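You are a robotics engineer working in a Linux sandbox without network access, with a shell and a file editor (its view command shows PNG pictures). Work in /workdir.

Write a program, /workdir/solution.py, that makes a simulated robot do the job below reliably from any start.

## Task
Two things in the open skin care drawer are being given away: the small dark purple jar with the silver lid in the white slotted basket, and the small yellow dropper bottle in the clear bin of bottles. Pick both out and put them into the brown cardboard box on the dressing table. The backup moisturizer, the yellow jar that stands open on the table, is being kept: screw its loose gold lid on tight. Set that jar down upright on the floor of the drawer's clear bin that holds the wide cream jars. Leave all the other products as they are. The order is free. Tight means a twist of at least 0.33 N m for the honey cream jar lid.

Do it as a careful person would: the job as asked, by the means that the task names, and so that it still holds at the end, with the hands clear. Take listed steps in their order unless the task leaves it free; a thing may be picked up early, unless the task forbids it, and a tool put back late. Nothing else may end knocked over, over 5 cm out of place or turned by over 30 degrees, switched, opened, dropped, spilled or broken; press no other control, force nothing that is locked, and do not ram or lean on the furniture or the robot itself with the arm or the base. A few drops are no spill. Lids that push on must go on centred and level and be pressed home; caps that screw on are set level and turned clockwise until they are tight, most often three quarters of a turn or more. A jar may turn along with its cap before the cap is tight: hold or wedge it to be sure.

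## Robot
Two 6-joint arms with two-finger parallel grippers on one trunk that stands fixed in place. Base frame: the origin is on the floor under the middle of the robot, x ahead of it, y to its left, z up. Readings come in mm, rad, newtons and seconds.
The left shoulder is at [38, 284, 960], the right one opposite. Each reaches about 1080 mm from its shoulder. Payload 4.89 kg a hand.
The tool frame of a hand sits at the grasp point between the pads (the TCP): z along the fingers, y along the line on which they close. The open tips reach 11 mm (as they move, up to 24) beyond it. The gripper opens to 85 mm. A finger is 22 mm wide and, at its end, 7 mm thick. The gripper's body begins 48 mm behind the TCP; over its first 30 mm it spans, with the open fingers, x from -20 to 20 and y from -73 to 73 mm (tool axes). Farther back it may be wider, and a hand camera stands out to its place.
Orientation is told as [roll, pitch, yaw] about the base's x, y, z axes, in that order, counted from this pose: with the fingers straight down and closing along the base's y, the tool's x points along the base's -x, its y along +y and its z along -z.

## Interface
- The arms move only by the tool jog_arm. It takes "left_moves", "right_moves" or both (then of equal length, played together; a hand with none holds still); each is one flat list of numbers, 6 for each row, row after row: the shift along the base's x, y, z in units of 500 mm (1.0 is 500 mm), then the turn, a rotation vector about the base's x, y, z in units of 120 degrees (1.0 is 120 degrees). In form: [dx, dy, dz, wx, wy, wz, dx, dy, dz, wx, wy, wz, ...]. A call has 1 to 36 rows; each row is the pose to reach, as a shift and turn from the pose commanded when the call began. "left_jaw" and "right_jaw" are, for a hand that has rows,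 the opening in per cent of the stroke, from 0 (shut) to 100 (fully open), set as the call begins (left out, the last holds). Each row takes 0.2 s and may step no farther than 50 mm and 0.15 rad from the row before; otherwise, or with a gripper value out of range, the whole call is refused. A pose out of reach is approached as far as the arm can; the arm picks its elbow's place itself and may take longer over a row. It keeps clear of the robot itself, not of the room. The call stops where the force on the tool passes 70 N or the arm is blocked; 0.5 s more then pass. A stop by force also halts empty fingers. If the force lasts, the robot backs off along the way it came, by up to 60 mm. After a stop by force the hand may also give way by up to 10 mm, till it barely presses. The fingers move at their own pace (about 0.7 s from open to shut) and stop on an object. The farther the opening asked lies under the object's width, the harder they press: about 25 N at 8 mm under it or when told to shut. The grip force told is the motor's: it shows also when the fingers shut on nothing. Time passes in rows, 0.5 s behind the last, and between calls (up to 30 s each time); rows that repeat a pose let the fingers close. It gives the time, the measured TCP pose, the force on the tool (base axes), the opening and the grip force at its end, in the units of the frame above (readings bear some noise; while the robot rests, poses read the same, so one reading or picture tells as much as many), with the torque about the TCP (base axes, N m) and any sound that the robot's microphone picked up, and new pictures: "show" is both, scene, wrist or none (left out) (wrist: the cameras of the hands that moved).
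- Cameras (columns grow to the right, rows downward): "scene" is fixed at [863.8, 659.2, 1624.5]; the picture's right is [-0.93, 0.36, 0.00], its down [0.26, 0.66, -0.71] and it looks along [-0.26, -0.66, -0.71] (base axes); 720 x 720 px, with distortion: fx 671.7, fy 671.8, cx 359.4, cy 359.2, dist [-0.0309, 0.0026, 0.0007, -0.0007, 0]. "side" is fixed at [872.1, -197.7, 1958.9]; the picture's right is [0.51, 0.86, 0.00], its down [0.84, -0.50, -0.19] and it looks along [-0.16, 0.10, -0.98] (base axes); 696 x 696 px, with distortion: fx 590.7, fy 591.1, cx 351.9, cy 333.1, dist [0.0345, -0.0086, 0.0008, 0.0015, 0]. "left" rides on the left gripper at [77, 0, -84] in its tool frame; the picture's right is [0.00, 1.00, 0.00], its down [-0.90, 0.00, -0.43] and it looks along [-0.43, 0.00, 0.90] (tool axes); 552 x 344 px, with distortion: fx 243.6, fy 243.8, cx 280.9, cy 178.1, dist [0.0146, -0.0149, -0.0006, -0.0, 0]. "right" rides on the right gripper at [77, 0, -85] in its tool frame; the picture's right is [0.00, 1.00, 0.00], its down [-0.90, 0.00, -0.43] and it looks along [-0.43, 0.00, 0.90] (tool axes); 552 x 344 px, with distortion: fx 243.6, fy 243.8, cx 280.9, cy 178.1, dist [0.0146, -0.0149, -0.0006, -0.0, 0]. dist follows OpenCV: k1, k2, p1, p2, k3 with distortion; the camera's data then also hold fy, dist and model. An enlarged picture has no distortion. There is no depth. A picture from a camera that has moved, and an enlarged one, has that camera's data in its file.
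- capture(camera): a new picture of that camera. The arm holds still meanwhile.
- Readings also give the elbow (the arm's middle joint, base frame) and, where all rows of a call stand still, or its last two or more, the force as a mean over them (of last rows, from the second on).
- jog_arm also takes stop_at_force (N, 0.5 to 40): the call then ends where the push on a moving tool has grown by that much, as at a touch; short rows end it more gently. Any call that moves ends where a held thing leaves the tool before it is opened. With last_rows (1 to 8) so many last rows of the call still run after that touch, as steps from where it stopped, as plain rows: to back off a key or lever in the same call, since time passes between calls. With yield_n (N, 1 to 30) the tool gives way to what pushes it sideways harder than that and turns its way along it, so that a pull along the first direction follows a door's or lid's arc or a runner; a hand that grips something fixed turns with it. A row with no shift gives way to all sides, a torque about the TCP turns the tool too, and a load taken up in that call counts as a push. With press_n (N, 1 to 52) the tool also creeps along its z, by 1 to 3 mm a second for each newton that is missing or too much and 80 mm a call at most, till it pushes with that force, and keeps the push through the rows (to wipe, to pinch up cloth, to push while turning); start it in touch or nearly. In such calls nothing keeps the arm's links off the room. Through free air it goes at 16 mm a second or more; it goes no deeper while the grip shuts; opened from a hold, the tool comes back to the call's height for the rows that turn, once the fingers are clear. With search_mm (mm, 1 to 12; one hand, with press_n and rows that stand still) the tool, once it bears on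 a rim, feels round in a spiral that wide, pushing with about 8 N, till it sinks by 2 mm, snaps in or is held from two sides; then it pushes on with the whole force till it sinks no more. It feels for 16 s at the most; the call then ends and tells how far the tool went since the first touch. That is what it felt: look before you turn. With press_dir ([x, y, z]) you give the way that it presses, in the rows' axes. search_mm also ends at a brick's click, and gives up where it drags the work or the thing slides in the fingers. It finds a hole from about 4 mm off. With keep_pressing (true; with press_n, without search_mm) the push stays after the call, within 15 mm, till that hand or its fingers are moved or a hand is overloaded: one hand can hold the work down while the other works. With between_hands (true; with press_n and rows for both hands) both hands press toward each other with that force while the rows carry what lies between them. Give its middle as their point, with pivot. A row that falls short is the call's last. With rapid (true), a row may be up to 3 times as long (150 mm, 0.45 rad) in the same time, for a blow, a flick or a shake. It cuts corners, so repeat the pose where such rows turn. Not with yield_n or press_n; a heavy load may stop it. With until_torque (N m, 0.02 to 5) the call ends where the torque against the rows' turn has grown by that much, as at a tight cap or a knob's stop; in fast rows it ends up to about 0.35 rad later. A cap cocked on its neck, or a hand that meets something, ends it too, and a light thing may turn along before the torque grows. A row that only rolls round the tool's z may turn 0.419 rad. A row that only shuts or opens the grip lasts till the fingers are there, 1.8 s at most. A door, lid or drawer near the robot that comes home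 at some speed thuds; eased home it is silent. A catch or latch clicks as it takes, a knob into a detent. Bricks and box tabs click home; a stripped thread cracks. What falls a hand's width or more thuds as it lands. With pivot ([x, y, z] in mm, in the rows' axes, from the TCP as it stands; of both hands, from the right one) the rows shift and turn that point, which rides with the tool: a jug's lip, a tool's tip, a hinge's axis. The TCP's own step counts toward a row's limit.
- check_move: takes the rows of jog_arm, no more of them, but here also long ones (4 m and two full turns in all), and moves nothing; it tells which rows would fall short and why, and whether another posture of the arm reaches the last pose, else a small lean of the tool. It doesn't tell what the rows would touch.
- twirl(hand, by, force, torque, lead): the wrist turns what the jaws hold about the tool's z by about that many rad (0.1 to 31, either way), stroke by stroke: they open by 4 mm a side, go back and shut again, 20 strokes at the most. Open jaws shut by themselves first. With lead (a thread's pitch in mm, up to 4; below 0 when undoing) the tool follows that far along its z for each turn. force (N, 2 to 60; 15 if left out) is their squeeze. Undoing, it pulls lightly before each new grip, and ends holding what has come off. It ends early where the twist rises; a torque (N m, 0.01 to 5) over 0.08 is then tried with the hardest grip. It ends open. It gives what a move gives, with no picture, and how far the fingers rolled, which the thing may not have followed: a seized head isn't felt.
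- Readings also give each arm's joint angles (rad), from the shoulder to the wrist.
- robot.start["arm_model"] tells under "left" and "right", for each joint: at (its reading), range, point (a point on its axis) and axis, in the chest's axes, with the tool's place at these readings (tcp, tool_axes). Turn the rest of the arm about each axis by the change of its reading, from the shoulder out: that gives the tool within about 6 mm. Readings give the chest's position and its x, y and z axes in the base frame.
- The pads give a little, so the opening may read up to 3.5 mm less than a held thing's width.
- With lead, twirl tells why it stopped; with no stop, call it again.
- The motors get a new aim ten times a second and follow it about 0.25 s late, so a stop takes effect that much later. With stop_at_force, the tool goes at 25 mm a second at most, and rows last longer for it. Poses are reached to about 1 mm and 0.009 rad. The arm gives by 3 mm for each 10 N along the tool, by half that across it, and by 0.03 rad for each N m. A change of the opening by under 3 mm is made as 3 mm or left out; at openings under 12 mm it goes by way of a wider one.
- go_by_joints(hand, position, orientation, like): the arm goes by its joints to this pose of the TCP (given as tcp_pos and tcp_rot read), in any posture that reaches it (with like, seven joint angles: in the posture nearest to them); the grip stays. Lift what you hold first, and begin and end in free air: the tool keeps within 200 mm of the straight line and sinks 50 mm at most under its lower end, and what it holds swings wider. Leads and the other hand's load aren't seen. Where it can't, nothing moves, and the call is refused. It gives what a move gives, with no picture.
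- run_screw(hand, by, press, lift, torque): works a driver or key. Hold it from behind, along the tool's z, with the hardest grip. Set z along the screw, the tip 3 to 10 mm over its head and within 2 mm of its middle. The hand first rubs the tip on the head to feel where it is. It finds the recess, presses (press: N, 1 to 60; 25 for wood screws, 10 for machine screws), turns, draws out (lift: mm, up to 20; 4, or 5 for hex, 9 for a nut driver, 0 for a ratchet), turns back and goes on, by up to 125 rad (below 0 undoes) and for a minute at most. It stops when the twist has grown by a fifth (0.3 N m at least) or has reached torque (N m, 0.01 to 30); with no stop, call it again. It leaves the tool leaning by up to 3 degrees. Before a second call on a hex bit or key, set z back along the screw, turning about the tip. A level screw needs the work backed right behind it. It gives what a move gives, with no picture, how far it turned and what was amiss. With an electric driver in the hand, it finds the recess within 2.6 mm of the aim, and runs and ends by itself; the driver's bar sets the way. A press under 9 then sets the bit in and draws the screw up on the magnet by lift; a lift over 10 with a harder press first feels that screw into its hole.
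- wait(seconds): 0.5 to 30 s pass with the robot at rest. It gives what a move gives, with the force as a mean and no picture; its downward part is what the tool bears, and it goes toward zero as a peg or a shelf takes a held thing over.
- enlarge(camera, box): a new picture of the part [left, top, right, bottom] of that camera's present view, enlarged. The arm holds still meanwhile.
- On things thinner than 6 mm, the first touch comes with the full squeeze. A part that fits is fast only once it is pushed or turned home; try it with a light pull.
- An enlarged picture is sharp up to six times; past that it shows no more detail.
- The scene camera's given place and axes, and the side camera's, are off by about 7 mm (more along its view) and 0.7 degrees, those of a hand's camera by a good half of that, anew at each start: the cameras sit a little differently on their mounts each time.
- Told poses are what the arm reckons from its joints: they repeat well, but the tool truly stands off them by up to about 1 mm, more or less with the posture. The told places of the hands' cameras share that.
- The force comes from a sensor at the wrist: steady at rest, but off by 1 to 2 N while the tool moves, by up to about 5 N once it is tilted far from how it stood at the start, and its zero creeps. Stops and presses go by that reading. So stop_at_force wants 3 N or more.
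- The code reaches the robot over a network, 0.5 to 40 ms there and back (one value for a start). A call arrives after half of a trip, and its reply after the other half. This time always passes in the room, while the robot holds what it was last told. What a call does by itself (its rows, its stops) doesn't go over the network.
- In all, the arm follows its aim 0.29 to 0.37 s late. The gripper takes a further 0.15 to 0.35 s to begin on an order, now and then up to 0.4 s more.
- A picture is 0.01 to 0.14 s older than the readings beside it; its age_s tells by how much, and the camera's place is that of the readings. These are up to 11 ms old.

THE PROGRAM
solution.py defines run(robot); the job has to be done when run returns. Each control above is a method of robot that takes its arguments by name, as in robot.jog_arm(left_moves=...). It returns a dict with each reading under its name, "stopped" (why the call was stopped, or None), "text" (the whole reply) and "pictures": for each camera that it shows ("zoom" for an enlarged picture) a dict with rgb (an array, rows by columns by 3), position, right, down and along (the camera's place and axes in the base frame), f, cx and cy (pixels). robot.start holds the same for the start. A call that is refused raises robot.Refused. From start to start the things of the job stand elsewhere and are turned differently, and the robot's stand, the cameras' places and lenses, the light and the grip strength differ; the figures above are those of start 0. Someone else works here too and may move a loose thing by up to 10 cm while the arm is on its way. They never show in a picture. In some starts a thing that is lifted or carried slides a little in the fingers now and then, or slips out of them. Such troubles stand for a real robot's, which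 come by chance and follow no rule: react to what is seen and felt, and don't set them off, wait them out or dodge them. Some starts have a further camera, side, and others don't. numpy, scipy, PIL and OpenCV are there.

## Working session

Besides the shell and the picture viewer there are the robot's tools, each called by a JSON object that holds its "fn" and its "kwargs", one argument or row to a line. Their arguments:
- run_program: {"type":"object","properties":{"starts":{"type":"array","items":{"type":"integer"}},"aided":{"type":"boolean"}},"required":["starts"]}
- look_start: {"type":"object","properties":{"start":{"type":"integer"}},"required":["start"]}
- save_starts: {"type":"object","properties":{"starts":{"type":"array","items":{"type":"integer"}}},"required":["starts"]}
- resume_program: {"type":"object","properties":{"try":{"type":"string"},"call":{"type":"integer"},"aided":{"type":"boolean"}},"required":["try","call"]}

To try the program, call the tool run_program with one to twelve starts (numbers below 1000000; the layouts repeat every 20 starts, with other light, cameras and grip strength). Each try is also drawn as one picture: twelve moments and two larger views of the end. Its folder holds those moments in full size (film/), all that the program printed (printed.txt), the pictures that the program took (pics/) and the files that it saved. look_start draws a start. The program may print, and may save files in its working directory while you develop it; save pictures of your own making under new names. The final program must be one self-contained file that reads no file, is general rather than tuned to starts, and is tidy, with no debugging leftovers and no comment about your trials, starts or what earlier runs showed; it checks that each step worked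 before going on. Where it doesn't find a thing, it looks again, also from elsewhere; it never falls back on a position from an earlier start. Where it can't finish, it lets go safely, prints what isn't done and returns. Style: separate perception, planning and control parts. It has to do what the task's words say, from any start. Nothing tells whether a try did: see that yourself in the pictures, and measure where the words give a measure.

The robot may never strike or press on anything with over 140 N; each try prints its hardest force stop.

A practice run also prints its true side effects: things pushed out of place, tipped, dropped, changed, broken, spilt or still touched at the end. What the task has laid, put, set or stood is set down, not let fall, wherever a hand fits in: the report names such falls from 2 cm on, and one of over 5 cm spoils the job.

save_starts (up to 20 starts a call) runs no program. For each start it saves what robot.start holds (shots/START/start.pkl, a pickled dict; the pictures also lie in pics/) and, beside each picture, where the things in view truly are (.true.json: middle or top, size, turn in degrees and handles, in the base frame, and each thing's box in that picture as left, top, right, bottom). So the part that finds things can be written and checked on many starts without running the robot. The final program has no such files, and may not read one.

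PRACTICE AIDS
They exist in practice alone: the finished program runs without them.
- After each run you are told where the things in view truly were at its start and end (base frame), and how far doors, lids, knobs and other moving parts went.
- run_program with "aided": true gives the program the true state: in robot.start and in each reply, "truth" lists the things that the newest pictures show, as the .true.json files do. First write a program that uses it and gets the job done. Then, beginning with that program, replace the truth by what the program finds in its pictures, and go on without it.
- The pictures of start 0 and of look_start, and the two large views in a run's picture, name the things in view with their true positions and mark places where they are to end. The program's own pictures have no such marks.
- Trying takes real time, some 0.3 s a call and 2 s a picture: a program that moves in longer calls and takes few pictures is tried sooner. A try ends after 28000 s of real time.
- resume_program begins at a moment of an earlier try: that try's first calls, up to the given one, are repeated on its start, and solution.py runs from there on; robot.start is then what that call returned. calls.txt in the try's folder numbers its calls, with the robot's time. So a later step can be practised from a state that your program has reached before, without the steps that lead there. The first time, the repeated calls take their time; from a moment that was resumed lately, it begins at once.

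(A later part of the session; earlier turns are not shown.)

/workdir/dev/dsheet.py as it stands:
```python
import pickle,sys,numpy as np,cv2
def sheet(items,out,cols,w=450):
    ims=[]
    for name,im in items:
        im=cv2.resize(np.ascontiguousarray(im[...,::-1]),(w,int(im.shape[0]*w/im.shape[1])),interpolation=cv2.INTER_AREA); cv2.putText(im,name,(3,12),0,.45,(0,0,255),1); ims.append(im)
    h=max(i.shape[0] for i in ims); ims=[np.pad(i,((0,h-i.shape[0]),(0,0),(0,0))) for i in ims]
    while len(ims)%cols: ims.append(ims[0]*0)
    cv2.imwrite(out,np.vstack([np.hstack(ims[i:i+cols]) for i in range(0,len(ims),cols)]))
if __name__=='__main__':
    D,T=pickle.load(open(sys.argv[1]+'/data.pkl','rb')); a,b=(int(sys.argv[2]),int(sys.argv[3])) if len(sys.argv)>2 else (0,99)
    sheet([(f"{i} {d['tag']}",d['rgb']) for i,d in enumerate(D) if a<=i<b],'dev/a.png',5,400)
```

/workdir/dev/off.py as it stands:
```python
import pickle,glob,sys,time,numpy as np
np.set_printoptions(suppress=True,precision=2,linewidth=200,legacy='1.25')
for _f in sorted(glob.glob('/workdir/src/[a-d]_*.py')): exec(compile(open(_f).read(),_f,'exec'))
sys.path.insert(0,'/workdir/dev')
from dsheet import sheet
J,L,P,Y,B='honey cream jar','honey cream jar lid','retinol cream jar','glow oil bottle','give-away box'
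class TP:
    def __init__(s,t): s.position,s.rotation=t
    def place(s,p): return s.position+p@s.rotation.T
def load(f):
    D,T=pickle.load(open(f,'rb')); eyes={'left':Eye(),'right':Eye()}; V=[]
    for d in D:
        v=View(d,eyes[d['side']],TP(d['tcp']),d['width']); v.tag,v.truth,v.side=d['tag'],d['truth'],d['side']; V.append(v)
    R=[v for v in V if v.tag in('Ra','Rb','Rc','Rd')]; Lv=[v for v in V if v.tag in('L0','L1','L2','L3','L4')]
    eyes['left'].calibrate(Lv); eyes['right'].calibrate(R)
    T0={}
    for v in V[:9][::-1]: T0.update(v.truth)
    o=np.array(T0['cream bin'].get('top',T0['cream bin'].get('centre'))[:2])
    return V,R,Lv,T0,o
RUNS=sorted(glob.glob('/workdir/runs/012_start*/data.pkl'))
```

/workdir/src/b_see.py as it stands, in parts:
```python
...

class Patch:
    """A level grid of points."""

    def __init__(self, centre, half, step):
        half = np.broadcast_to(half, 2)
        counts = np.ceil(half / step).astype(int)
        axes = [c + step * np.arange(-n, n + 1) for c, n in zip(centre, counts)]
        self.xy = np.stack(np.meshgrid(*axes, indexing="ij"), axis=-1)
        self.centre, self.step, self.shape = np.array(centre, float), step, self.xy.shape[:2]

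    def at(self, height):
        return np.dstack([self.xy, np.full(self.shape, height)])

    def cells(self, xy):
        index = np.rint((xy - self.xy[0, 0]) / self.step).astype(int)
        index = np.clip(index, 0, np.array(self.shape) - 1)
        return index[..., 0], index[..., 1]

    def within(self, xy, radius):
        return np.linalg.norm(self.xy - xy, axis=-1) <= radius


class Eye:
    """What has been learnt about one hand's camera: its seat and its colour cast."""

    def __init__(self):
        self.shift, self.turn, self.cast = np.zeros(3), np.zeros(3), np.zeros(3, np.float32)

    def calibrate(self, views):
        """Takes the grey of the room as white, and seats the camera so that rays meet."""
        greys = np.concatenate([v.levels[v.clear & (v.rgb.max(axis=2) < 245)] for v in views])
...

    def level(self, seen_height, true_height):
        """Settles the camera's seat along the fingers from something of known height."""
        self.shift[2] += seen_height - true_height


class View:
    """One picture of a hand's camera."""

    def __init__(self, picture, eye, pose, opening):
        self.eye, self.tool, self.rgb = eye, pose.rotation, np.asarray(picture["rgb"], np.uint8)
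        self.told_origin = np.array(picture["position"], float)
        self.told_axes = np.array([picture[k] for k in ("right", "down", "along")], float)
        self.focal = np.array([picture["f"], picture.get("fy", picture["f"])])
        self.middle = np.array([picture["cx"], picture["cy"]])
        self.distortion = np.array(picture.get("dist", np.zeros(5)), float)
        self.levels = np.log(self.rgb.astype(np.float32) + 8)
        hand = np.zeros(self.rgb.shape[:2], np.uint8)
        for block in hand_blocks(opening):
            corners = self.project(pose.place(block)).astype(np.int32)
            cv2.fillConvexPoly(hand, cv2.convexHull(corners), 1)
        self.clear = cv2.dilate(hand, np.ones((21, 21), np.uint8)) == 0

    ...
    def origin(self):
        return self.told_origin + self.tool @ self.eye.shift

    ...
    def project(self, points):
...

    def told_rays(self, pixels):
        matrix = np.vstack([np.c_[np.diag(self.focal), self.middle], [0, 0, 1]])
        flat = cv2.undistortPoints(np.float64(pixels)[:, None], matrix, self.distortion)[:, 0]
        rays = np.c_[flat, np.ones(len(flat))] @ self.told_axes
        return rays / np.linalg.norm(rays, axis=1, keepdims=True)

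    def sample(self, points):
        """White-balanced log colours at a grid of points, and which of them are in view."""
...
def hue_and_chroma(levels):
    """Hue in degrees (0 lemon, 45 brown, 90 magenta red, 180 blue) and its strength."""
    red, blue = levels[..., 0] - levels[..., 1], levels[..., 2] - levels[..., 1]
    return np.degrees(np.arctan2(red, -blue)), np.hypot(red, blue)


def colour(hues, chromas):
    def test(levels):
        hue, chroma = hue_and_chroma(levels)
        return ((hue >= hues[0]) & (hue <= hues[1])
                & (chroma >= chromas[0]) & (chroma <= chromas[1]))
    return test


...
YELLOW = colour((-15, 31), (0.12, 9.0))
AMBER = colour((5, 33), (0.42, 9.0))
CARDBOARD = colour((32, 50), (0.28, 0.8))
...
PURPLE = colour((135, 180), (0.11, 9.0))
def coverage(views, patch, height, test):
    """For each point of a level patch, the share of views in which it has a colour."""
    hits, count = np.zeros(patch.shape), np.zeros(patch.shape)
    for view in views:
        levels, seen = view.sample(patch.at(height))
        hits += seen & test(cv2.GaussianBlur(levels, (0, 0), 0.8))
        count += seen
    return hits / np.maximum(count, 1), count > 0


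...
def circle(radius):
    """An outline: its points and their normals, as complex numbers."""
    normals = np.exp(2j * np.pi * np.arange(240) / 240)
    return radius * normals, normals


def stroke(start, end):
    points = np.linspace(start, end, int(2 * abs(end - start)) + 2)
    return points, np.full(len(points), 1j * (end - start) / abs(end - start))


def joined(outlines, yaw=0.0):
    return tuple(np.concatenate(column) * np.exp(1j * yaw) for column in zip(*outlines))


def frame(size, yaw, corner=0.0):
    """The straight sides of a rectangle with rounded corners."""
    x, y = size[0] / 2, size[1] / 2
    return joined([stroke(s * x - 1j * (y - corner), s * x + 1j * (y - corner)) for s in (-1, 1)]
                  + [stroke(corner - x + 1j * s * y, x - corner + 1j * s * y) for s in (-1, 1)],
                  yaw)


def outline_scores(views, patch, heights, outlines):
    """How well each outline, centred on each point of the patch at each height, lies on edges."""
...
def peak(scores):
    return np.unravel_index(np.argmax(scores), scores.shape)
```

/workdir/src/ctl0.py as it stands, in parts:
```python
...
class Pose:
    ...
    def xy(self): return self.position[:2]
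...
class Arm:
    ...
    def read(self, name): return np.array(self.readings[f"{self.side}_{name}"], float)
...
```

```bash
cd /workdir; mkdir -p old; mv src/ctl0.py src/aided1.py old/; cp solution.py old/aided_solution.py
cat > src/a_head.py <<'E'
"""Clears two products out of a skin care drawer into the give-away box, closes the open
jar on the table and stores it in the drawer's cream bin.

The parts, in order: geometry, perception, planning, control and the job itself.
Lengths are in mm and angles in rad, in the robot's base frame.
"""
from dataclasses import dataclass, field, replace
from typing import Callable, NamedTuple, Optional

import cv2
import numpy as np
from scipy import fft, ndimage, optimize
from scipy.spatial.transform import Rotation

# ======================================================================================
# Geometry: sizes of the furniture and the hand, poses and footprints
# ======================================================================================

TABLE_TOP = 760.0
CLUTTER_TOP = 900.0
COUNTER_TOP = 900.0
DRAWER_FLOOR = 733.0
DRAWER_WALL = 13.0
DRAWER_WALL_TOP = 812.0
DRAWER_FRONT_TOP = 868.0
DRAWER_SIZE = (520.0, 327.0)
LOW_CONTENTS_TOP = 775.0
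BIN_RIM = 783.0
BIN_SIZE = (148.0, 223.0)
BOX_FLOOR = 764.0
BOX_RIM = 850.0
BOX_SIZE = (240.0, 180.0)

FULL_OPENING = 85.0
CAMERA_PLACE = np.array([77.0, 0.0, -84.0])
FINGERS_DOWN = np.diag([-1.0, 1.0, -1.0])


class Trouble(Exception):
    """A step did not work."""


def heading(angle):
    return np.array([np.cos(angle), np.sin(angle)])


def bearing(vector):
    return float(np.arctan2(vector[1], vector[0]))


def distance(a, b):
    return float(np.linalg.norm(np.subtract(a, b)))


class Pose:
    """A pose of the TCP. The yaw is not wrapped. A lean swings the fingers from straight
    down towards the yaw's heading, a roll to the left of it."""

    def __init__(self, xy, z, yaw, lean=0.0, roll=0.0):
        self.xy, self.z = np.array(xy[:2], float), float(z)
        self.yaw, self.lean, self.roll = float(yaw), float(lean), float(roll)

    @property
    def position(self):
        return np.append(self.xy, self.z)

    @property
    def rotation(self):
        turn = Rotation.from_euler("xyz", [self.roll, -self.lean, self.yaw])
        return turn.as_matrix() @ FINGERS_DOWN

    def but(self, **changes):
        return Pose(**{**vars(self), **changes})

    def raised(self, height):
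        return self.but(z=self.z + height)

    def angle_to(self, other):
        return sum(abs(vars(other)[k] - vars(self)[k]) for k in ("yaw", "lean", "roll"))

    def steps_to(self, other, stride, turn):
        """Evenly spaced poses from here on to the other one."""
        count = max(distance(self.position, other.position) / stride, self.angle_to(other) / turn)
        return [Pose(**{k: v + share * (vars(other)[k] - v) for k, v in vars(self).items()})
                for share in np.linspace(0, 1, int(count) + 2)[1:]]

    def place(self, tool_points):
        return self.position + tool_points @ self.rotation.T


class Patch:
    """A level grid of points."""

    def __init__(self, centre, half, step):
        counts = np.ceil(np.broadcast_to(half, 2) / step).astype(int)
        axes = [c + step * np.arange(-n, n + 1) for c, n in zip(centre, counts)]
        self.xy = np.stack(np.meshgrid(*axes, indexing="ij"), axis=-1)
        self.centre, self.step, self.shape = np.array(centre, float), step, self.xy.shape[:2]

    def at(self, height):
        return np.dstack([self.xy, np.full(self.shape, height)])


# A footprint tells how deep points lie inside it; outside, the depth is below zero.

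class Disc(NamedTuple):
    centre: np.ndarray
    radius: float

    def depth(self, xy):
        return self.radius - np.linalg.norm(xy - self.centre, axis=-1)


class Rectangle(NamedTuple):
    """The first of its two sizes lies along the bearing `yaw`."""
    centre: np.ndarray
    size: tuple
    yaw: float

    @classmethod
    def beyond(cls, point, yaw, size):
        """The rectangle that begins at a point and stretches away along a bearing."""
        return cls(point + size[0] / 2 * heading(yaw), size, yaw)

    def point(self, along, across=0.0):
        return self.centre + along * heading(self.yaw) + across * heading(self.yaw + np.pi / 2)

    def depth(self, xy):
        offset = xy - self.centre
        return np.minimum(self.size[0] / 2 - np.abs(offset @ heading(self.yaw)),
                          self.size[1] / 2 - np.abs(offset @ heading(self.yaw + np.pi / 2)))


class Rim(NamedTuple):
    outside: Rectangle
    thickness: float

    def depth(self, xy):
        depth = self.outside.depth(xy)
        return np.minimum(depth, self.thickness - depth)


class Area:
    """The marked points of a patch."""

    def __init__(self, patch, marked):
        self.patch = patch
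        self.depths = patch.step * (ndimage.distance_transform_edt(marked)
                                    - ndimage.distance_transform_edt(~marked))

    def depth(self, xy):
        index = np.rint((xy - self.patch.xy[0, 0]) / self.patch.step).astype(int)
        index = np.clip(index, 0, np.array(self.patch.shape) - 1)
        return self.depths[index[..., 0], index[..., 1]]


class Obstacle(NamedTuple):
    """Everything under a footprint's top."""
    footprint: object
    top: float


def cylinder_points(xy, radius, heights):
    around = xy + radius * heading(np.arange(32) * np.pi / 16).T
    return np.array([(*point, z) for z in heights for point in around])


def tip_reach(opening):
    """How far the finger tips, which swing on a linkage, reach beyond the TCP."""
    return 11 + 52 * (np.sqrt(1 - ((opening / 2 - 4.6) / 57.15) ** 2) - 0.746)


def finger_sections(opening):
    """A finger from its tip to the palm: half width, inner face, outer face, height."""
    tip, pad = tip_reach(opening), opening / 2
    return np.array([(11, pad, pad + 7, tip), (11, pad, pad + 14, tip - 7),
                     (11, pad, pad + 14, tip - 38), (14, pad, pad + 14, tip - 41),
                     (17, pad, pad + 34, tip - 53), (20, 0, max(pad + 32, 62), -50)])


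def hand_blocks(opening):
    """The fingers and the palm as convex blocks, each by its corners in the tool frame."""
    sections = finger_sections(opening)
    blocks = [[(sx * x, side * y, z) for x, inner, outer, z in part
               for y in (inner, outer) for sx in (-1, 1)]
              for part in (sections[:3], sections[3:]) for side in (-1, 1)]
    blocks.append([(x, y, -50) for x in (-20, 20) for y in (-20, 20)])
    return [np.array(block, float) for block in blocks]


def hand_points(opening):
    """Points on the fingers, the body and the camera, in the tool frame."""
    sections = finger_sections(opening)
    stations = [0, 0.5, 1, 2, 3, 3.25, 3.5, 3.75, 4, 5]
    sections = np.array([np.interp(stations, range(6), column) for column in sections.T]).T
    fingers = [(sx * x, side * y, z) for x, inner, outer, z in sections for side in (-1, 1)
               for y in np.linspace(inner, outer, 3) for sx in np.linspace(-1, 1, 5)]
    camera = CAMERA_PLACE + 16 * (np.array(list(np.ndindex(3, 3, 2))) - [1, 1, 0])
    mounts = [(x, y, -86) for x in (-50, 50) for y in (-20, 0, 20)]
    return np.vstack([fingers, camera, mounts, cylinder_points((0, 0), 40, [-78])])
E
python - <<'E'
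s=open('/workdir/src/b_see.py').read()
a=s.index('class Patch:'); b=s.index('class Eye:')
s=s[:a]+s[b:]
a=s.index('    def level(self'); b=s.index('\nclass View:')
s=s[:a]+s[b:]
s=s.replace('''    """For each point of a level patch, the share of views in which it has a colour."""''','''    """For each point of a level patch: the views that show a colour there, and that see it."""''').replace("    return hits / np.maximum(count, 1), count > 0","    return hits, count")
open('/workdir/src/b_see.py','w').write(s)
E
sed -n 1,45p src/b_see.py; sed -n '/^def coverage/,/^def edge/p' src/b_see.py
```

```text
# ======================================================================================
# Perception: pictures, the cameras' calibration, and the search for outlines
# ======================================================================================

class Eye:
    """What has been learnt about one hand's camera: its seat and its colour cast."""

    def __init__(self):
        self.shift, self.turn, self.cast = np.zeros(3), np.zeros(3), np.zeros(3, np.float32)

    def calibrate(self, views):
        """Takes the grey of the room as white, and seats the camera so that rays meet."""
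        greys = np.concatenate([v.levels[v.clear & (v.rgb.max(axis=2) < 245)] for v in views])
        self.cast = np.median(greys - greys[:, 1:2], axis=0)
        first, second, rays_a, rays_b = matched_rays(views)
        if len(first) < 60:
            raise Trouble("the pictures have too little in common to calibrate the camera")
        tools = np.array([v.tool for v in views])
        origins = np.array([v.told_origin for v in views])

        def misfit(seat):
            turns = tools @ Rotation.from_rotvec(seat[3:]).as_matrix() @ tools.transpose(0, 2, 1)
            places = origins + tools @ seat[:3]
            gap, range_a, range_b = ray_gaps(
                places[first], np.einsum("nij,nj->ni", turns[first], rays_a),
                places[second], np.einsum("nij,nj->ni", turns[second], rays_b))
            return np.r_[gap / (0.5 + 0.002 * np.hypot(range_a, range_b)), seat / spread]

        spread, seat = np.repeat([3.0, 0.006], 3), np.zeros(6)
        for tolerance in (5.0, 2.0, 1.0):
            seat = optimize.least_squares(misfit, seat, loss="cauchy", f_scale=tolerance,
                                          x_scale=spread).x
        self.shift, self.turn = seat[:3], seat[3:]


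class View:
    """One picture of a hand's camera."""

    def __init__(self, picture, eye, pose, opening):
        self.eye, self.tool, self.rgb = eye, pose.rotation, np.asarray(picture["rgb"], np.uint8)
        self.told_origin = np.array(picture["position"], float)
        self.told_axes = np.array([picture[k] for k in ("right", "down", "along")], float)
        self.focal = np.array([picture["f"], picture.get("fy", picture["f"])])
def coverage(views, patch, height, test):
    """For each point of a level patch: the views that show a colour there, and that see it."""
    hits, count = np.zeros(patch.shape), np.zeros(patch.shape)
    for view in views:
        levels, seen = view.sample(patch.at(height))
        hits += seen & test(cv2.GaussianBlur(levels, (0, 0), 0.8))
        count += seen
    return hits, count


def edge_field(views, patch, height):
```

```bash
cd /workdir; grep -h -A14 "left_jaw': 0.0" runs/012_start35/log.txt | head -24 | cut -c1-260; grep -h "until_torque': 0.5" runs/012_start*/log.txt | cut -c1-200; grep -h "  tight" runs/012_start*/log.txt; ls runs/012_start35; cat runs/012_start35/printed.txt | cut -c1-400 | head -30
```

```text
123.3 left 1 {'left_jaw': 0.0} [725.    4.8 812.5] 0.862 [-0.004  0.002] w 62.1 g 39.2 F [ 0.2 -0.2  0.1] T [-0.02  0.   -0.02] None []
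131.9 left 31 {'until_torque': 0.5} [725.1   4.8 812. ] -0.299 [-0.004 -0.001] w 62.1 g 39.3 F [-0.3 -0.5 -0.7] T [-0.04 -0.06 -0.11] stopped in row 31 (left hand): the torque grew by the amount asked; the commanded pose is now the measured one ['stopped in ro
133.2 left 1 {'left_jaw': 87.05882352941177} [725.    4.8 812. ] -0.29 [-0.004 -0.001] w 74.1 g 0.1 F [-0.2  0.8 -1. ] T [-0.13 -0.02 -0.02] None []
134.8 left 5 {} [725.1   4.7 900.7] -0.29 [-0.004 -0.001] w 74.1 g 0.1 F [-0.1  0.6 -1. ] T [-0.08  0.01 -0.04] None []
   tight [725.0, 5.0, 797.0] 301.0
136.3 right 1 {'right_jaw': 100.0} [716.1   3.  777.8] 0.252 [ 0.327 -1.27 ] w 85.2 g 0.1 F [-2.7  1.6 -0.4] T [-0.13 -0.18 -0.18] None []
138.0 right 5 {} [619.7 -23.3 778. ] 0.264 [ 0.342 -1.266] w 85.2 g 0.0 F [-2.7  1.8 -0.6] T [-0.1  -0.2  -0.23] None []
142.6 right 20 {} [ 519.5 -420.3 1100.1] 0.001 [-0.002  0.003] w 85.2 g 0.2 F [-0.1  1.  -1.4] T [-0.12  0.01  0.  ] None []
144.7 left 7 {'left_jaw': 91.76470588235294} [724.9   5.5 890. ] 0.295 [-0.002 -0.003] w 78.0 g 0.1 F [ 0.1 -0.6 -0.5] T [ 0.09  0.03 -0.02] None []
146.2 left 4 {} [725.    4.6 844.7] 0.303 [ 0.007 -0.002] w 78.0 g 0.0 F [ 0.   0.6 -0.5] T [-0.11  0.01 -0.02] None []
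148.6 left 2 {'stop_at_force': 6} [724.7   5.4 800.5] 0.304 [-0.003  0.006] w 78.0 g 0.1 F [-0.3  0.1 -0.6] T [-0.02 -0.03 -0.02] None []
150.7 left 1 {'left_jaw': 0.0} [724.7   5.4 800.8] 0.304 [-0.003  0.006] w 61.5 g 39.7 F [-0.4 -0.1 -1.2] T [-0.05 -0.05 -0.03] None []
153.0 left 8 {} [725.3   4.9 885.1] 0.295 [-0.003 -0.003] w 61.5 g 39.6 F [-0.1  0.6 -3.3] T [-0.09  0.   -0.04] None []
   truth held honey cream jar honey cream jar [725.0, 5.0, 780.0] -> [725.0, 5.0, 864.0] 1
   truth held honey cream jar honey cream jar lid [725.0, 5.0, 797.0] -> [725.0, 5.0, 881.0] 1
   in hand honey cream jar [ -0.3   0.1 -21.1] 1
156.7 left 15 {} [604.7 355.9 885.4] 1.498 [0.    0.005] w 61.5 g 39.5 F [-0.5  0.2 -3.1] T [-0.02 -0.06 -0.02] None []
159.9 left 13 {} [535.4 375.6 885.1] 2.902 [-0.    -0.002] w 61.5 g 39.2 F [-0.2  0.4 -2.9] T [-0.06 -0.03 -0.03] None []
   truth over honey cream jar honey cream jar [725.0, 5.0, 864.0] -> [536.0, 375.0, 864.0] 0
   truth over honey cream jar honey cream jar lid [725.0, 5.0, 881.0] -> [536.0, 375.0, 881.0] 0
   in hand honey cream jar [  0.6  -0.6 -21.1] 0
161.8 left 6 {} [535.  376.5 789.3] 2.902 [-0.    -0.002] w 61.5 g 39.3 F [ 0.   0.2 -2.8] T [-0.04  0.   -0.02] None []
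163.4 left 1 {'stop_at_force': 4} [535.1 376.8 774.6] 2.902 [-0.    -0.002] w 61.5 g 39.4 F [-0.3  0.9 -2.7] T [-0.14 -0.03 -0.02] stopped in row 1 (left hand): the force on the tool changed by as much as was asked; the commanded pose now lies on the row's lin
   touch honey cream jar 0.27908491516313916 stopped in row 1 (left hand): the force on the tool changed by as much as was asked; the commanded pose now lies on the row's line, as far along as the tool got
130.7 left 31 {'until_torque': 0.5} [675.2  54.  812.2] -0.325 [ 0.001 -0.003] w 61.9 g 29.5 F [ 3.  -2.6  0. ] T [-0.23 -0.04  0.36] None []
139.3 left 30 {'until_torque': 0.5} [674.5  55.  813.9] 0.721 [-0.002 -0.005] w 61.9 g 29.1 F [ 0.4  0.2 -0.3] T [-0.06 -0.05 -0.09] stopped in row 5 (left hand): the torque grew by the amount asked; 
134.3 left 31 {'until_torque': 0.5} [725.5   5.1 811.8] -0.323 [0.001 0.002] w 62.0 g 20.3 F [-2.5 -0.5 -1.5] T [ 0.04 -0.07  0.47] None []
142.8 left 31 {'until_torque': 0.5} [725.    5.1 811.8] 0.735 [-0.001  0.002] w 61.6 g 19.3 F [ 0.3  0.2 -0.7] T [ 0.03  0.09 -0.12] stopped in row 5 (left hand): the torque grew by the amount asked; 
131.9 left 31 {'until_torque': 0.5} [725.1   4.8 812. ] -0.299 [-0.004 -0.001] w 62.1 g 39.3 F [-0.3 -0.5 -0.7] T [-0.04 -0.06 -0.11] stopped in row 31 (left hand): the torque grew by the amount asked
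132.5 left 31 {'until_torque': 0.5} [674.8   3.7 812.1] -0.323 [0.001 0.003] w 62.0 g 37.3 F [-3.8  1.5  1. ] T [-0.02  0.04  0.44] None []
139.6 left 31 {'until_torque': 0.5} [675.3   4.8 812.3] 0.791 [0.004 0.001] w 62.0 g 37.6 F [-0.6  0.  -0.4] T [ 0.05 -0.04 -0.09] stopped in row 3 (left hand): the torque grew by the amount asked; th
138.2 left 31 {'until_torque': 0.5} [676.    6.1 811.8] -0.337 [-0.003 -0.002] w 61.9 g 36.8 F [ 2.4 -4.1  0.1] T [ 0.01 -0.07  0.18] None []
148.3 left 31 {'until_torque': 0.5} [675.5   5.4 814.8] 0.593 [-0.002 -0.001] w 61.9 g 36.9 F [1.1 0.1 0.5] T [ 0.   -0.03 -0.11] stopped in row 8 (left hand): the torque grew by the amount asked; the
140.3 left 31 {'until_torque': 0.5} [724.3 -44.9 811.6] -0.332 [ 0.004 -0.001] w 61.6 g 39.5 F [-1.3  4.9  0.1] T [-0.02  0.05  0.06] None []
154.3 left 31 {'until_torque': 0.5} [723.6 -44.5 812.8] -0.03 [0.001 0.003] w 62.0 g 39.6 F [-0.7  1.   0.2] T [ 0.05  0.04 -0.08] stopped in row 24 (left hand): the torque grew by the amount asked; t
131.5 left 31 {'until_torque': 0.5} [724.9   6.4 812.2] -0.327 [0.004 0.003] w 62.0 g 20.7 F [-1.   3.1  0.2] T [ 0.07 -0.02  0.37] None []
139.7 left 31 {'until_torque': 0.5} [724.8   5.9 811.9] 0.634 [0.002 0.001] w 61.6 g 20.3 F [-0.6  1.1  0.1] T [ 0.03 -0.05 -0.47] stopped in row 8 (left hand): the torque grew by the amount asked; th
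130.6 left 31 {'until_torque': 0.5} [773.5 -44.8 812.5] -0.33 [ 0.001 -0.003] w 61.4 g 26.1 F [-0.5  1.9  3.4] T [0.26 0.02 0.23] None []
139.2 left 31 {'until_torque': 0.5} [774.  -44.6 812.1] 0.638 [ 0.001 -0.002] w 61.4 g 26.3 F [-0.2  0.3  0.3] T [ 0.02 -0.02 -0.03] stopped in row 7 (left hand): the torque grew by the amount asked; 
133.6 left 31 {'until_torque': 0.5} [725.8  55.2 812.8] -0.323 [-0.004  0.001] w 62.0 g 32.4 F [0.  0.8 4.2] T [0.06 0.03 0.45] None []
141.3 left 30 {'until_torque': 0.5} [726.4  55.  812.2] 0.728 [0.001 0.001] w 61.6 g 31.6 F [-0.2  0.9  1. ] T [-0.05  0.   -0.06] stopped in row 5 (left hand): the torque grew by the amount asked; th
   tight [674.0, 55.0, 797.0] 166.0
   tight [725.0, 5.0, 797.0] 224.0
   tight [725.0, 5.0, 797.0] 301.0
   tight [675.0, 4.0, 797.0] 6.0
   tight [676.0, 5.0, 797.0] 60.0
   tight [726.0, -45.0, 797.0] 138.0
   tight [725.0, 6.0, 797.0] 86.0
   tight [774.0, -45.0, 797.0] 98.0
   tight [726.0, 55.0, 797.0] 137.0
calls.txt
data.pkl
film
film.png
log.txt
pics
printed.txt
solution.py
done 283.3
```

```bash
cd /workdir; cat > src/c_find.py <<'E'


# ======================================================================================
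# Perception: the products
# ======================================================================================

class Product(NamedTuple):
    """A round product. Heights count from its foot."""
    name: str
    radius: float
    height: float
    rings: tuple            # radius and height of the round edges that it shows from above
    least_score: float      # how clearly those edges have to show
    tint: Callable          # its colour
    tint_share: float       # how much of its silhouette has that colour at least
    grip_width: float
    grip_height: float      # where the finger tips go
    perches: tuple = ()     # how far over the table or the drawer's floor it may also stand
    lying_area: float = 0   # the area of its colour when it lies on its side


OPEN_JAR = Product("open jar", 31, 40, ((25, 37), (30.5, 28)), 0.3, YELLOW, 0.3, 62, 14)
LID = Product("gold lid", 31, 12, ((30.5, 11), (31, 1)), 0.25, YELLOW, 0.4, 62, 2, (34, 37, 40))
CLOSED_JAR = Product("closed jar", 31, 44, ((30.5, 42), (31, 32)), 0.25, YELLOW, 0.4, 62, 22)
PURPLE_JAR = Product("purple jar", 21, 45, ((21, 44),), 0.25, PURPLE, 0.0, 42, 28,
                     tuple(range(3, 40, 3)), 1000)
BOTTLE = Product("yellow dropper bottle", 19, 72, ((19, 30), (10.5, 58), (5.5, 67)), 0.15,
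                 AMBER, 0.2, 21, 46, (), 2000)
LID_SEAT = 34.0


@dataclass(frozen=True)
class Sighting:
    """Where a product is. One that has fallen over can be gripped along one bearing only."""
    product: Product
    xy: np.ndarray
    foot: float
    across: Optional[float] = None

    @property
    def standing(self):
        return self.across is None

    @property
    def top(self):
        return self.foot + (self.product.height if self.standing else 2 * self.product.radius + 4)

    @property
    def radius(self):
        return self.product.radius if self.standing else 0.65 * self.product.height

    @property
    def grip_width(self):
        return self.product.grip_width if self.standing else 2 * self.product.radius

    @property
    def tip_height(self):
        return self.foot + (self.product.grip_height if self.standing else 7)

    @property
    def points(self):
        return cylinder_points(self.xy, self.radius, (self.foot, self.top))

    @property
    def obstacle(self):
        return Obstacle(Disc(self.xy, self.radius), self.top)


def ring_scores(product, views, patch, feet):
    """How well the product's rings show if it stands at each foot height and patch point."""
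    return np.mean([outline_scores(views, patch, np.add(feet, height), [circle(radius)])[:, 0]
                    for radius, height in product.rings], axis=0)


def tint_share(sighting, views):
    """The largest share of the silhouette that has the product's colour in any view."""
    shares = [0.0]
    for view in views:
        inside = view.silhouette(sighting.points) & view.clear
        if inside.sum() > 100:
            shares.append(sighting.product.tint(view.levels[inside] - view.eye.cast).mean())
    return max(shares)


def find_standing(product, views, patch, floors):
    """The best match of a standing product; `floors` is what each patch point stands on."""
    candidates = []
    for floor in np.unique(floors[floors > 0]):
        feet = floor + np.array([0, *product.perches])
        scores = ring_scores(product, views, patch, feet) * (floors == floor)
        for _ in range(4):
            h, i, j = peak(scores)
            if scores[h, i, j] < 0.6 * product.least_score:
                break
            candidates.append(Sighting(product, patch.xy[i, j], feet[h]))
            scores[:, Disc(patch.xy[i, j], 15).depth(patch.xy) > 0] = 0
    best, best_score = None, 0.0
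    for rough in candidates:
        share = tint_share(rough, views)
        if share >= product.tint_share:
            fine, feet = Patch(rough.xy, 4, 0.5), rough.foot + np.arange(-4, 5)
            scores = ring_scores(product, views, fine, feet)
            h, i, j = peak(scores)
            score = scores[h, i, j] + min(2 * share, 0.1)
            if scores[h, i, j] >= product.least_score and score > best_score:
                best, best_score = replace(rough, xy=fine.xy[i, j], foot=feet[h]), score
    return best


def find_fallen(product, views, patch, floors):
    """A product that no longer stands, from the blot of its colour."""
    hits, count = coverage(views, patch, TABLE_TOP + product.radius, product.tint)
    blots, _ = ndimage.label(ndimage.binary_opening((hits > 0.6 * count) & (floors > 0),
                                                    iterations=2))
    areas = np.bincount(blots.ravel())[1:] * patch.step ** 2
    if len(areas) == 0 or not 0.55 < areas.max() / product.lying_area < 1.8:
        return None
    blot = blots == 1 + np.argmax(areas)
    spreads, axes = np.linalg.eigh(np.cov(patch.xy[blot].T))
    slender = product.height > 3 * product.radius
    if slender and spreads[1] < 2.2 * spreads[0]:
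        return None
    return Sighting(product, patch.xy[blot].mean(axis=0), floors[blot].max(),
                    bearing(axes[:, 0 if slender else 1]))


def find_product(product, views, patch, floors):
    fallen = find_fallen(product, views, patch, floors) if product.lying_area else None
    return fallen or find_standing(product, views, patch, floors)


def still_there(sighting, view):
    """Whether one more picture shows a standing product where it was seen."""
    patch = Patch(sighting.xy, 3, 1.0)
    scores = ring_scores(sighting.product, [view], patch, [sighting.foot])
    return scores.max() > 0.6 * sighting.product.least_score


# ======================================================================================
# Perception: the furniture
# ======================================================================================

def best_outline(views, patch, heights, outline_at, yaws):
    """The score, place and yaw of the best match of an outline that may be turned."""
    scores = outline_scores(views, patch, heights, [outline_at(yaw) for yaw in yaws])
    h, k, i, j = peak(scores)
    return scores[h, k, i, j], patch.xy[i, j], yaws[k]


def find_table(views, middle):
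    """The table top, as all that lies behind its front edge."""
    score, point, yaw = best_outline(
        views, Patch(middle, (250, 1), 1.5), [TABLE_TOP],
        lambda yaw: joined([stroke(-280j, 280j)], yaw), np.arange(-0.12, 0.121, 0.01))
    return Rectangle.beyond(point, yaw, (600, 2400)) if score > 0.25 else None


def find_bare_top(views, patch, table):
    """The points of the table where some view shows a wide stretch of plain stone."""
    bare = np.zeros(patch.shape, bool)
    for view in views:
        levels, seen = view.sample(patch.at(TABLE_TOP))
        levels = cv2.GaussianBlur(levels, (0, 0), 0.8)
        slope = np.sqrt(np.mean(cv2.Sobel(levels, cv2.CV_32F, 0, 1) ** 2
                                + cv2.Sobel(levels, cv2.CV_32F, 1, 0) ** 2, axis=2))
        busy = np.maximum(slope / (8 * patch.step), 0.1 * hue_and_chroma(levels)[1])
        plain = seen & (ndimage.maximum_filter(busy, 5) < 0.018) & (table.depth(patch.xy) > 0)
        stretches, _ = ndimage.label(ndimage.binary_opening(plain, iterations=3))
        areas = np.bincount(stretches.ravel()) * patch.step ** 2
        bare |= (stretches > 0) & (areas[stretches] > 9000)
    return ndimage.binary_closing(bare, iterations=6)


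def find_box(views, patch):
    """The cardboard box, by its rim."""
    hits, count = coverage(views, patch, BOX_RIM, CARDBOARD)
    brown = ndimage.uniform_filter(hits / np.maximum(count, 1), int(120 / patch.step)) > 0.4
    if not brown.any():
        return None
    inside = patch.xy[brown]
    rough = Patch(inside.mean(axis=0), np.ptp(inside, axis=0) / 2 + 20, 2.5)
    rim, heights = np.subtract(BOX_SIZE, 3), [BOX_RIM - 1]
    _, centre, yaw = best_outline(views, rough, heights, lambda yaw: frame(rim, yaw),
                                  np.arange(0, np.pi, 0.04))
    score, centre, yaw = best_outline(views, Patch(centre, 8, 1.0), heights,
                                      lambda yaw: frame(rim, yaw), yaw + np.linspace(-0.04, 0.04, 9))
    return Rectangle(centre, BOX_SIZE, yaw) if score > 0.3 else None


def find_bins(views, patch, yaws):
    """The drawer's two clear bins, which stand one behind the other."""
    def rims(yaw):
        points, normals = frame(np.subtract(BIN_SIZE, 2), 0.0, corner=14)
        return joined([(points + side * (BIN_SIZE[0] + 2) / 2, normals) for side in (-1, 1)], yaw)

    score, centre, yaw = best_outline(views, patch, [BIN_RIM], rims, yaws)
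    pair = Rectangle(centre, BIN_SIZE, yaw)
    bins = [pair._replace(centre=pair.point(side * (BIN_SIZE[0] + 2) / 2)) for side in (-1, 1)]
    return bins if score > 0.15 else None


def find_drawer(views, bins):
    """The drawer's outside: its side walls enclose the bins, and its front stands before them."""
    yaw, width = bins[0].yaw, DRAWER_SIZE[1]
    middle = (bins[0].centre + bins[1].centre) / 2
    walls = [stroke(-130 + 1j * side * y, 130 + 1j * side * y)
             for side in (-1, 1) for y in (width / 2, width / 2 - DRAWER_WALL)]
    play = (width - BIN_SIZE[1]) / 2 - DRAWER_WALL
    _, centre, _ = best_outline(views, Patch(middle, (1, play), 1.0), [DRAWER_WALL_TOP],
                                lambda yaw: joined(walls, yaw), [yaw])
    return Rectangle.beyond(centre - (BIN_SIZE[0] + 20) * heading(yaw), yaw, DRAWER_SIZE)


def find_counter(views, drawer, bins):
    """The counter that the drawer runs under."""
    nearest = (bins[1].centre - drawer.centre) @ heading(drawer.yaw) + BIN_SIZE[0] / 2
    _, point, _ = best_outline(
        views, Patch(drawer.point(nearest + 60), (50, 1), 1.0), [COUNTER_TOP],
        lambda yaw: joined([stroke(-140j, 140j)], yaw), [drawer.yaw])
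    return Rectangle.beyond(point, drawer.yaw, (600, DRAWER_SIZE[1] + 60))


def find_round_tops(views, patch):
    """The round lids, caps and shoulders of whatever stands in a patch of the drawer."""
    heights, radii = np.arange(LOW_CONTENTS_TOP - 5, 840, 2.0), np.arange(9.0, 34.0, 1.5)
    scores = outline_scores(views, patch, heights, [circle(radius) for radius in radii])
    best = scores.max(axis=1)
    peaks = np.argwhere((best > 0.3) & (best == ndimage.maximum_filter(best, (9, 15, 15))))
    discs = [Disc(patch.xy[i, j], radii[np.argmax(scores[h, :, i, j])] + 1) for h, i, j in peaks]
    return [Obstacle(disc, heights[h] + 2) for disc, (h, _, _) in zip(discs, peaks)]
E
cat > src/d_plan.py <<'E'


# ======================================================================================
# Planning: reach, clearance, and the choice of poses and routes
# ======================================================================================

class Reach:
    """Where one arm can put its hand."""
    LINKS, SIDE_OFFSET, WRIST, HAND, YAW_RANGE = 817.0, 135.0, 100.0, 242.0, 2.85

    def __init__(self, base, sign):
        self.base, self.sign = base, sign

    def middle_yaw(self, xy):
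        """The yaw at which the last joint stands in the middle of its range."""
        offset = xy - self.base[:2]
        return bearing(offset) + self.sign * np.arcsin(self.SIDE_OFFSET / np.linalg.norm(offset))

    def yaws(self, xy):
        return self.middle_yaw(xy) + np.linspace(-self.YAW_RANGE, self.YAW_RANGE, 39)

    def allows(self, pose):
        fingers = pose.rotation[:, 2]
        wrist = pose.position - self.HAND * fingers
        outward = heading(self.middle_yaw(wrist[:2]))
        tilt = np.arctan2(fingers[:2] @ outward, -fingers[2])
        offset = wrist - self.base
        stretch = np.array([offset[:2] @ outward, offset[2]]) - self.WRIST * heading(tilt)
        return np.linalg.norm(stretch) <= 0.975 * self.LINKS

    def covers(self, xy, lean=0.0):
        """Whether the hand can pick something up there."""
        return self.allows(Pose(xy, BOX_RIM + 30, self.middle_yaw(xy), lean))


@dataclass(frozen=True)
class Grasp:
    """How a product is taken: the hand's pose, and its opening on the way down."""
    sighting: Sighting
    pose: Pose
    opening: float

    @property
    def load_points(self):
        return (self.sighting.points - self.pose.position) @ self.pose.rotation

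    def setting(self, xy, floor, yaw):
        """The pose in which the product stands on a floor."""
        return self.pose.but(xy=xy, z=self.pose.z - self.sighting.foot + floor, yaw=yaw)


def gaps(points, obstacle):
    """How far points keep off an obstacle; below zero where they are in it."""
    beside, above = -obstacle.footprint.depth(points[..., :2]), points[..., 2] - obstacle.top
    return np.where((beside > 0) & (above > 0), np.hypot(beside, above), np.maximum(beside, above))


def risk(points, obstacles):
    """A cost for sets of points: 1 for each obstacle touched, falling off fast with the gap."""
    total = np.zeros(points.shape[:-2])
    for obstacle in obstacles:
        gap = gaps(points, obstacle).min(axis=-1)
        total += np.exp(-np.maximum(gap, -20) / 3) + 0.02 * np.exp(-np.maximum(gap, 0) / 20)
    return total


def nearby(obstacles, xy, radius):
    return [obstacle for obstacle in obstacles if obstacle.footprint.depth(xy) > -radius]


def viewpoint(reach, target, yaw, span, lean=0.0):
    """The pose from which the camera sees a target `span` away, just ahead of the fingers'
    direction. The hand leans outwards as far as its reach makes necessary."""
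    aim = CAMERA_PLACE + span * np.array([-0.14, 0.0, 1.0])
    outward = heading(reach.middle_yaw(target[:2]) - yaw)
    for extra in np.arange(0.0, 0.6, 0.05):
        pose = Pose(target, target[2], yaw, lean + extra * outward[0], extra * outward[1])
        position = pose.place(-aim)
        pose = pose.but(xy=position, z=position[2])
        if reach.allows(pose):
            break
    return pose


def close_viewpoints(reach, xy, yaw_now):
    """Two looks from opposite sides, in which errors of the camera's seat cancel."""
    yaws = reach.middle_yaw(xy) + np.array([-np.pi / 2, np.pi / 2])
    return [viewpoint(reach, np.append(xy, 790), yaw, 230)
            for yaw in sorted(yaws, key=lambda yaw: abs(yaw - yaw_now))]


def plan_grasp(reach, sighting, obstacles):
    """The grasp from above that keeps the hand best clear of everything."""
    obstacles, width = nearby(obstacles, sighting.xy, 150), sighting.grip_width
    yaws = reach.yaws(sighting.xy)
    if not sighting.standing:
        turns = sighting.across + np.pi / 2 + np.pi * np.arange(-2, 2)
        yaws = turns[(turns >= yaws[0]) & (turns <= yaws[-1])]
    best, least = None, 1.0
    for lean in (0.0, 0.15, -0.15, 0.3, -0.3, 0.45, -0.45):
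        z = sighting.tip_height + tip_reach(width) * np.cos(lean) + 11 * abs(np.sin(lean))
        poses = [Pose(sighting.xy, z, yaw, lean) for yaw in yaws]
        poses = [pose for pose in poses if reach.allows(pose.raised(70))]
        for opening in np.minimum(width + np.array([10, 14, 20, 28]), FULL_OPENING):
            hand = hand_points(opening)
            for pose in poses:
                cost = (risk(pose.place(hand), obstacles) + np.exp((width - opening) / 5)
                        + abs(lean) + 0.002 * abs(pose.yaw - reach.middle_yaw(pose.xy)))
                if cost < least:
                    best, least = Grasp(sighting, pose, opening), cost
        if least < 0.15:
            break
    if best is None:
        raise Trouble(f"the fingers find no room around the {sighting.product.name}")
    return best


def plan_setting(reach, grasp, spots, floor, obstacles):
    """The best of some spots to set a held product down, and the opening to let go there."""
    obstacles = [obstacle for obstacle in nearby(obstacles, spots.mean(axis=0), 250)
                 if obstacle.top > floor]
    spots = np.c_[spots, np.zeros(len(spots))]
    load = grasp.setting((0, 0), floor, 0.0).place(grasp.load_points)
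    load_risk = risk(load + spots[:, None], obstacles)
    roomiest = np.argsort(load_risk)[:40]
    spots, load_risk = spots[roomiest], load_risk[roomiest]
    opening = grasp.sighting.grip_width + 9
    best, least = None, 1.5
    for yaw in reach.yaws(spots[0, :2]):
        hand = grasp.setting((0, 0), floor, yaw).place(hand_points(opening))
        costs = load_risk + risk(hand + spots[:, None], obstacles)
        for spot, cost in zip(spots, costs + 0.002 * abs(yaw - grasp.pose.yaw)):
            if cost < least and reach.allows(grasp.setting(spot, floor + 70, yaw)):
                best, least = grasp.setting(spot, floor, yaw), cost
    if best is None:
        raise Trouble(f"there is no room to set the {grasp.sighting.product.name} down")
    return best, opening


def clear_height(poses, tool_points, obstacles, margin):
    """The lowest TCP height at which the hand passes over all that it comes near."""
    points = np.vstack([pose.but(z=0).place(tool_points) for pose in poses])
    heights = [TABLE_TOP - points[:, 2].min()]
    for obstacle in obstacles:
        near = obstacle.footprint.depth(points[:, :2]) > -margin
        if near.any():
            heights.append(obstacle.top - points[near, 2].min())
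    return max(heights) + margin


def plan_route(start, goal, tool_points, obstacles, margin):
    """Up, across and down again: the waypoints to the goal, or to just clear above it."""
    crossing = [start, *start.steps_to(goal, 15, 0.15)]
    height = clear_height(crossing, tool_points, obstacles, margin)
    end = max(goal.z, clear_height([goal], tool_points, obstacles, margin))
    return [start.but(z=max(start.z, height)), goal.but(z=max(end, height)), goal.but(z=end)]


def room_at(xy, obstacles):
    """How far points on the table are from the nearest thing that rises over it."""
    return np.min([-obstacle.footprint.depth(xy) for obstacle in obstacles
                   if obstacle.top > TABLE_TOP], axis=0)


def roomiest_spot(spots, room, reaches):
    """The spot with the most room that all given arms can serve."""
    for index in np.argsort(-room):
        if all(reach.covers(spots[index]) for reach in reaches):
            return spots[index]
    raise Trouble("no spot on the table is within reach")


def side_hold(xy, table):
    """The pose that holds the jar's body from the robot's side, low enough to leave its lid
    free. The camera then hangs in front of the table's edge."""
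    yaw = table.yaw + 0.26
    return Pose(xy - 9 * heading(yaw), TABLE_TOP + 18, yaw, lean=1.31)
E
cat > src/e_ctl.py <<'E'


# ======================================================================================
# Control: one arm's moves, looks and grips
# ======================================================================================

class Arm:
    ROWS_PER_CALL = 36

    def __init__(self, robot, side, readings):
        self.robot, self.side, self.readings = robot, side, readings
        self.sign = 1 if side == "left" else -1
        shoulder = np.add(robot.start["chest position"], robot.start["arm_model"][side]["point"][0])
        self.reach, self.eye = Reach(shoulder, self.sign), Eye()
        self.rest = Pose(shoulder[:2] + [430, 0], 1100, 0.0)
        self.grasp, self.held_width = None, 0.0

    def read(self, name):
        return np.array(self.readings[f"{self.side}_{name}"], float)

    @property
    def width(self):
        return float(self.read("width"))

    @property
    def pose(self):
        position, joints = self.read("tcp_pos"), self.read("joint angles")
        roll, pitch, yaw = self.read("tcp_rot")
        wound = self.sign * (joints[6] - joints[0])
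        yaw += 2 * np.pi * np.round((wound - yaw) / (2 * np.pi))
        return Pose(position, position[2], yaw, -pitch, roll)

    def look(self):
        picture = self.robot.capture(camera=self.side)["pictures"][self.side]
        blocks = hand_blocks(self.width) + ([self.grasp.load_points] if self.grasp else [])
        return View(picture, self.eye, self.pose, blocks)

    def jog(self, origin, poses, **options):
        """Plays one call of rows. Tells why it stopped, if it did."""
        rows = [np.r_[(pose.position - origin.position) / 500,
                      Rotation.from_matrix(pose.rotation @ origin.rotation.T).as_rotvec()
                      / np.radians(120)] for pose in poses]
        reply = self.robot.jog_arm(**{f"{self.side}_moves": np.ravel(rows).tolist()}, **options)
        self.readings.update(reply)
        if self.grasp and self.width < self.held_width - 8:
            name, self.grasp = self.grasp.sighting.product.name, None
            raise Trouble(f"the {name} slipped out of the fingers")
        return reply["stopped"]

    def follow(self, goals, stride=40.0, turn=0.14, settle=0, **options):
        path = [self.pose]
        for goal in goals:
            path += path[-1].steps_to(goal, stride, turn)
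        path += [path[-1]] * settle
        for first in range(0, len(path) - 1, self.ROWS_PER_CALL):
            stop = self.jog(path[first], path[first + 1:first + 1 + self.ROWS_PER_CALL], **options)
            if stop:
                return stop
        return None

    def move(self, *goals):
        """Goes through free air, gently if it holds something, and makes sure it arrives."""
        for waypoints in (goals, goals[-1:], goals[-1:]):
            stop = self.follow(waypoints, stride=25.0 if self.grasp else 40.0, settle=3)
            if stop:
                raise Trouble(f"the {self.side} arm was stopped: {stop}")
            miss = distance(self.pose.position, goals[-1].position)
            if miss < 1.5 and self.pose.angle_to(goals[-1]) < 0.05:
                return
        if miss > 5:
            raise Trouble(f"the {self.side} arm falls {miss:.0f} mm short")

    def travel(self, goal, obstacles):
        """Goes over all obstacles to the goal, or as far down towards it as is clear."""
        points, margin = hand_points(self.width), 20.0
        if self.grasp:
            points = np.vstack([points, self.grasp.load_points])
        self.move(*plan_route(self.pose, goal, points, obstacles, margin))

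    def feel(self, goal, force=5.0):
        """Goes slowly to the goal. Tells whether it touched something on the way."""
        return self.follow([goal], stop_at_force=force) is not None

    def set_opening(self, opening):
        self.grasp = None
        share = float(np.clip(100 * opening / FULL_OPENING, 0, 100))
        self.jog(self.pose, [self.pose], **{f"{self.side}_jaw": share})

    def grip(self, width, tolerance=3.5):
        """Closes on something of the given width; opens again if that is not what it meets."""
        opening = self.width
        self.set_opening(width - 16)
        self.held_width = self.width
        if abs(self.held_width - width) > tolerance:
            self.set_opening(opening)
            raise Trouble(f"the fingers closed to {self.held_width:.0f} mm, not {width:.0f}")

    def pick(self, grasp, obstacles, check):
        """Takes hold of a product. `check` judges a last picture before the hand goes down."""
        sighting = grasp.sighting
        if abs(self.width - grasp.opening) > 2:
            self.set_opening(grasp.opening)
        self.travel(grasp.pose, obstacles)
        if not check(self.look()):
            raise Trouble(f"the {sighting.product.name} is no longer where it was")
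        if self.feel(grasp.pose, force=6.0):
            raise Trouble(f"the fingers met something beside the {sighting.product.name}")
        self.grip(sighting.grip_width, 3.5 if sighting.standing else 8.0)
        self.grasp = grasp

    def touch_down(self, setting):
        """Lowers what it holds until it stands; it may have slid a little in the fingers."""
        touched = self.feel(setting.raised(-7))
        if not touched or self.pose.z > setting.z + 15:
            raise Trouble(f"the {self.grasp.sighting.product.name} does not come to stand")

    def put(self, setting, opening, obstacles):
        self.travel(setting, obstacles)
        self.touch_down(setting)
        self.set_opening(opening)
E
python - <<'E'
s=open('/workdir/src/b_see.py').read()
s=s.replace("def __init__(self, picture, eye, pose, opening):","def __init__(self, picture, eye, pose, hand):")
a=s.index("        hand = np.zeros(self.rgb.shape[:2]"); b=s.index("    @property\n    def origin")
s=s[:a]+'''        hidden = np.any([self.silhouette(pose.place(block)) for block in hand], axis=0)
        self.clear = cv2.dilate(hidden.astype(np.uint8), np.ones((21, 21), np.uint8)) == 0

'''+s[b:]
s=s.replace("    def told_rays(self",'''    def silhouette(self, corners):
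        mask = np.zeros(self.rgb.shape[:2], np.uint8)
        cv2.fillConvexPoly(mask, cv2.convexHull(self.project(corners).astype(np.int32)), 1)
        return mask > 0

    def told_rays(self''')
open('/workdir/src/b_see.py','w').write(s)
s=open('/workdir/dev/off.py').read()
s=s.replace("TP(d['tcp']),d['width'])","TP(d['tcp']),d.get('blocks') or hand_blocks(d['width']))")
open('/workdir/dev/off.py','w').write(s)
E
```

```text
(no output)
```

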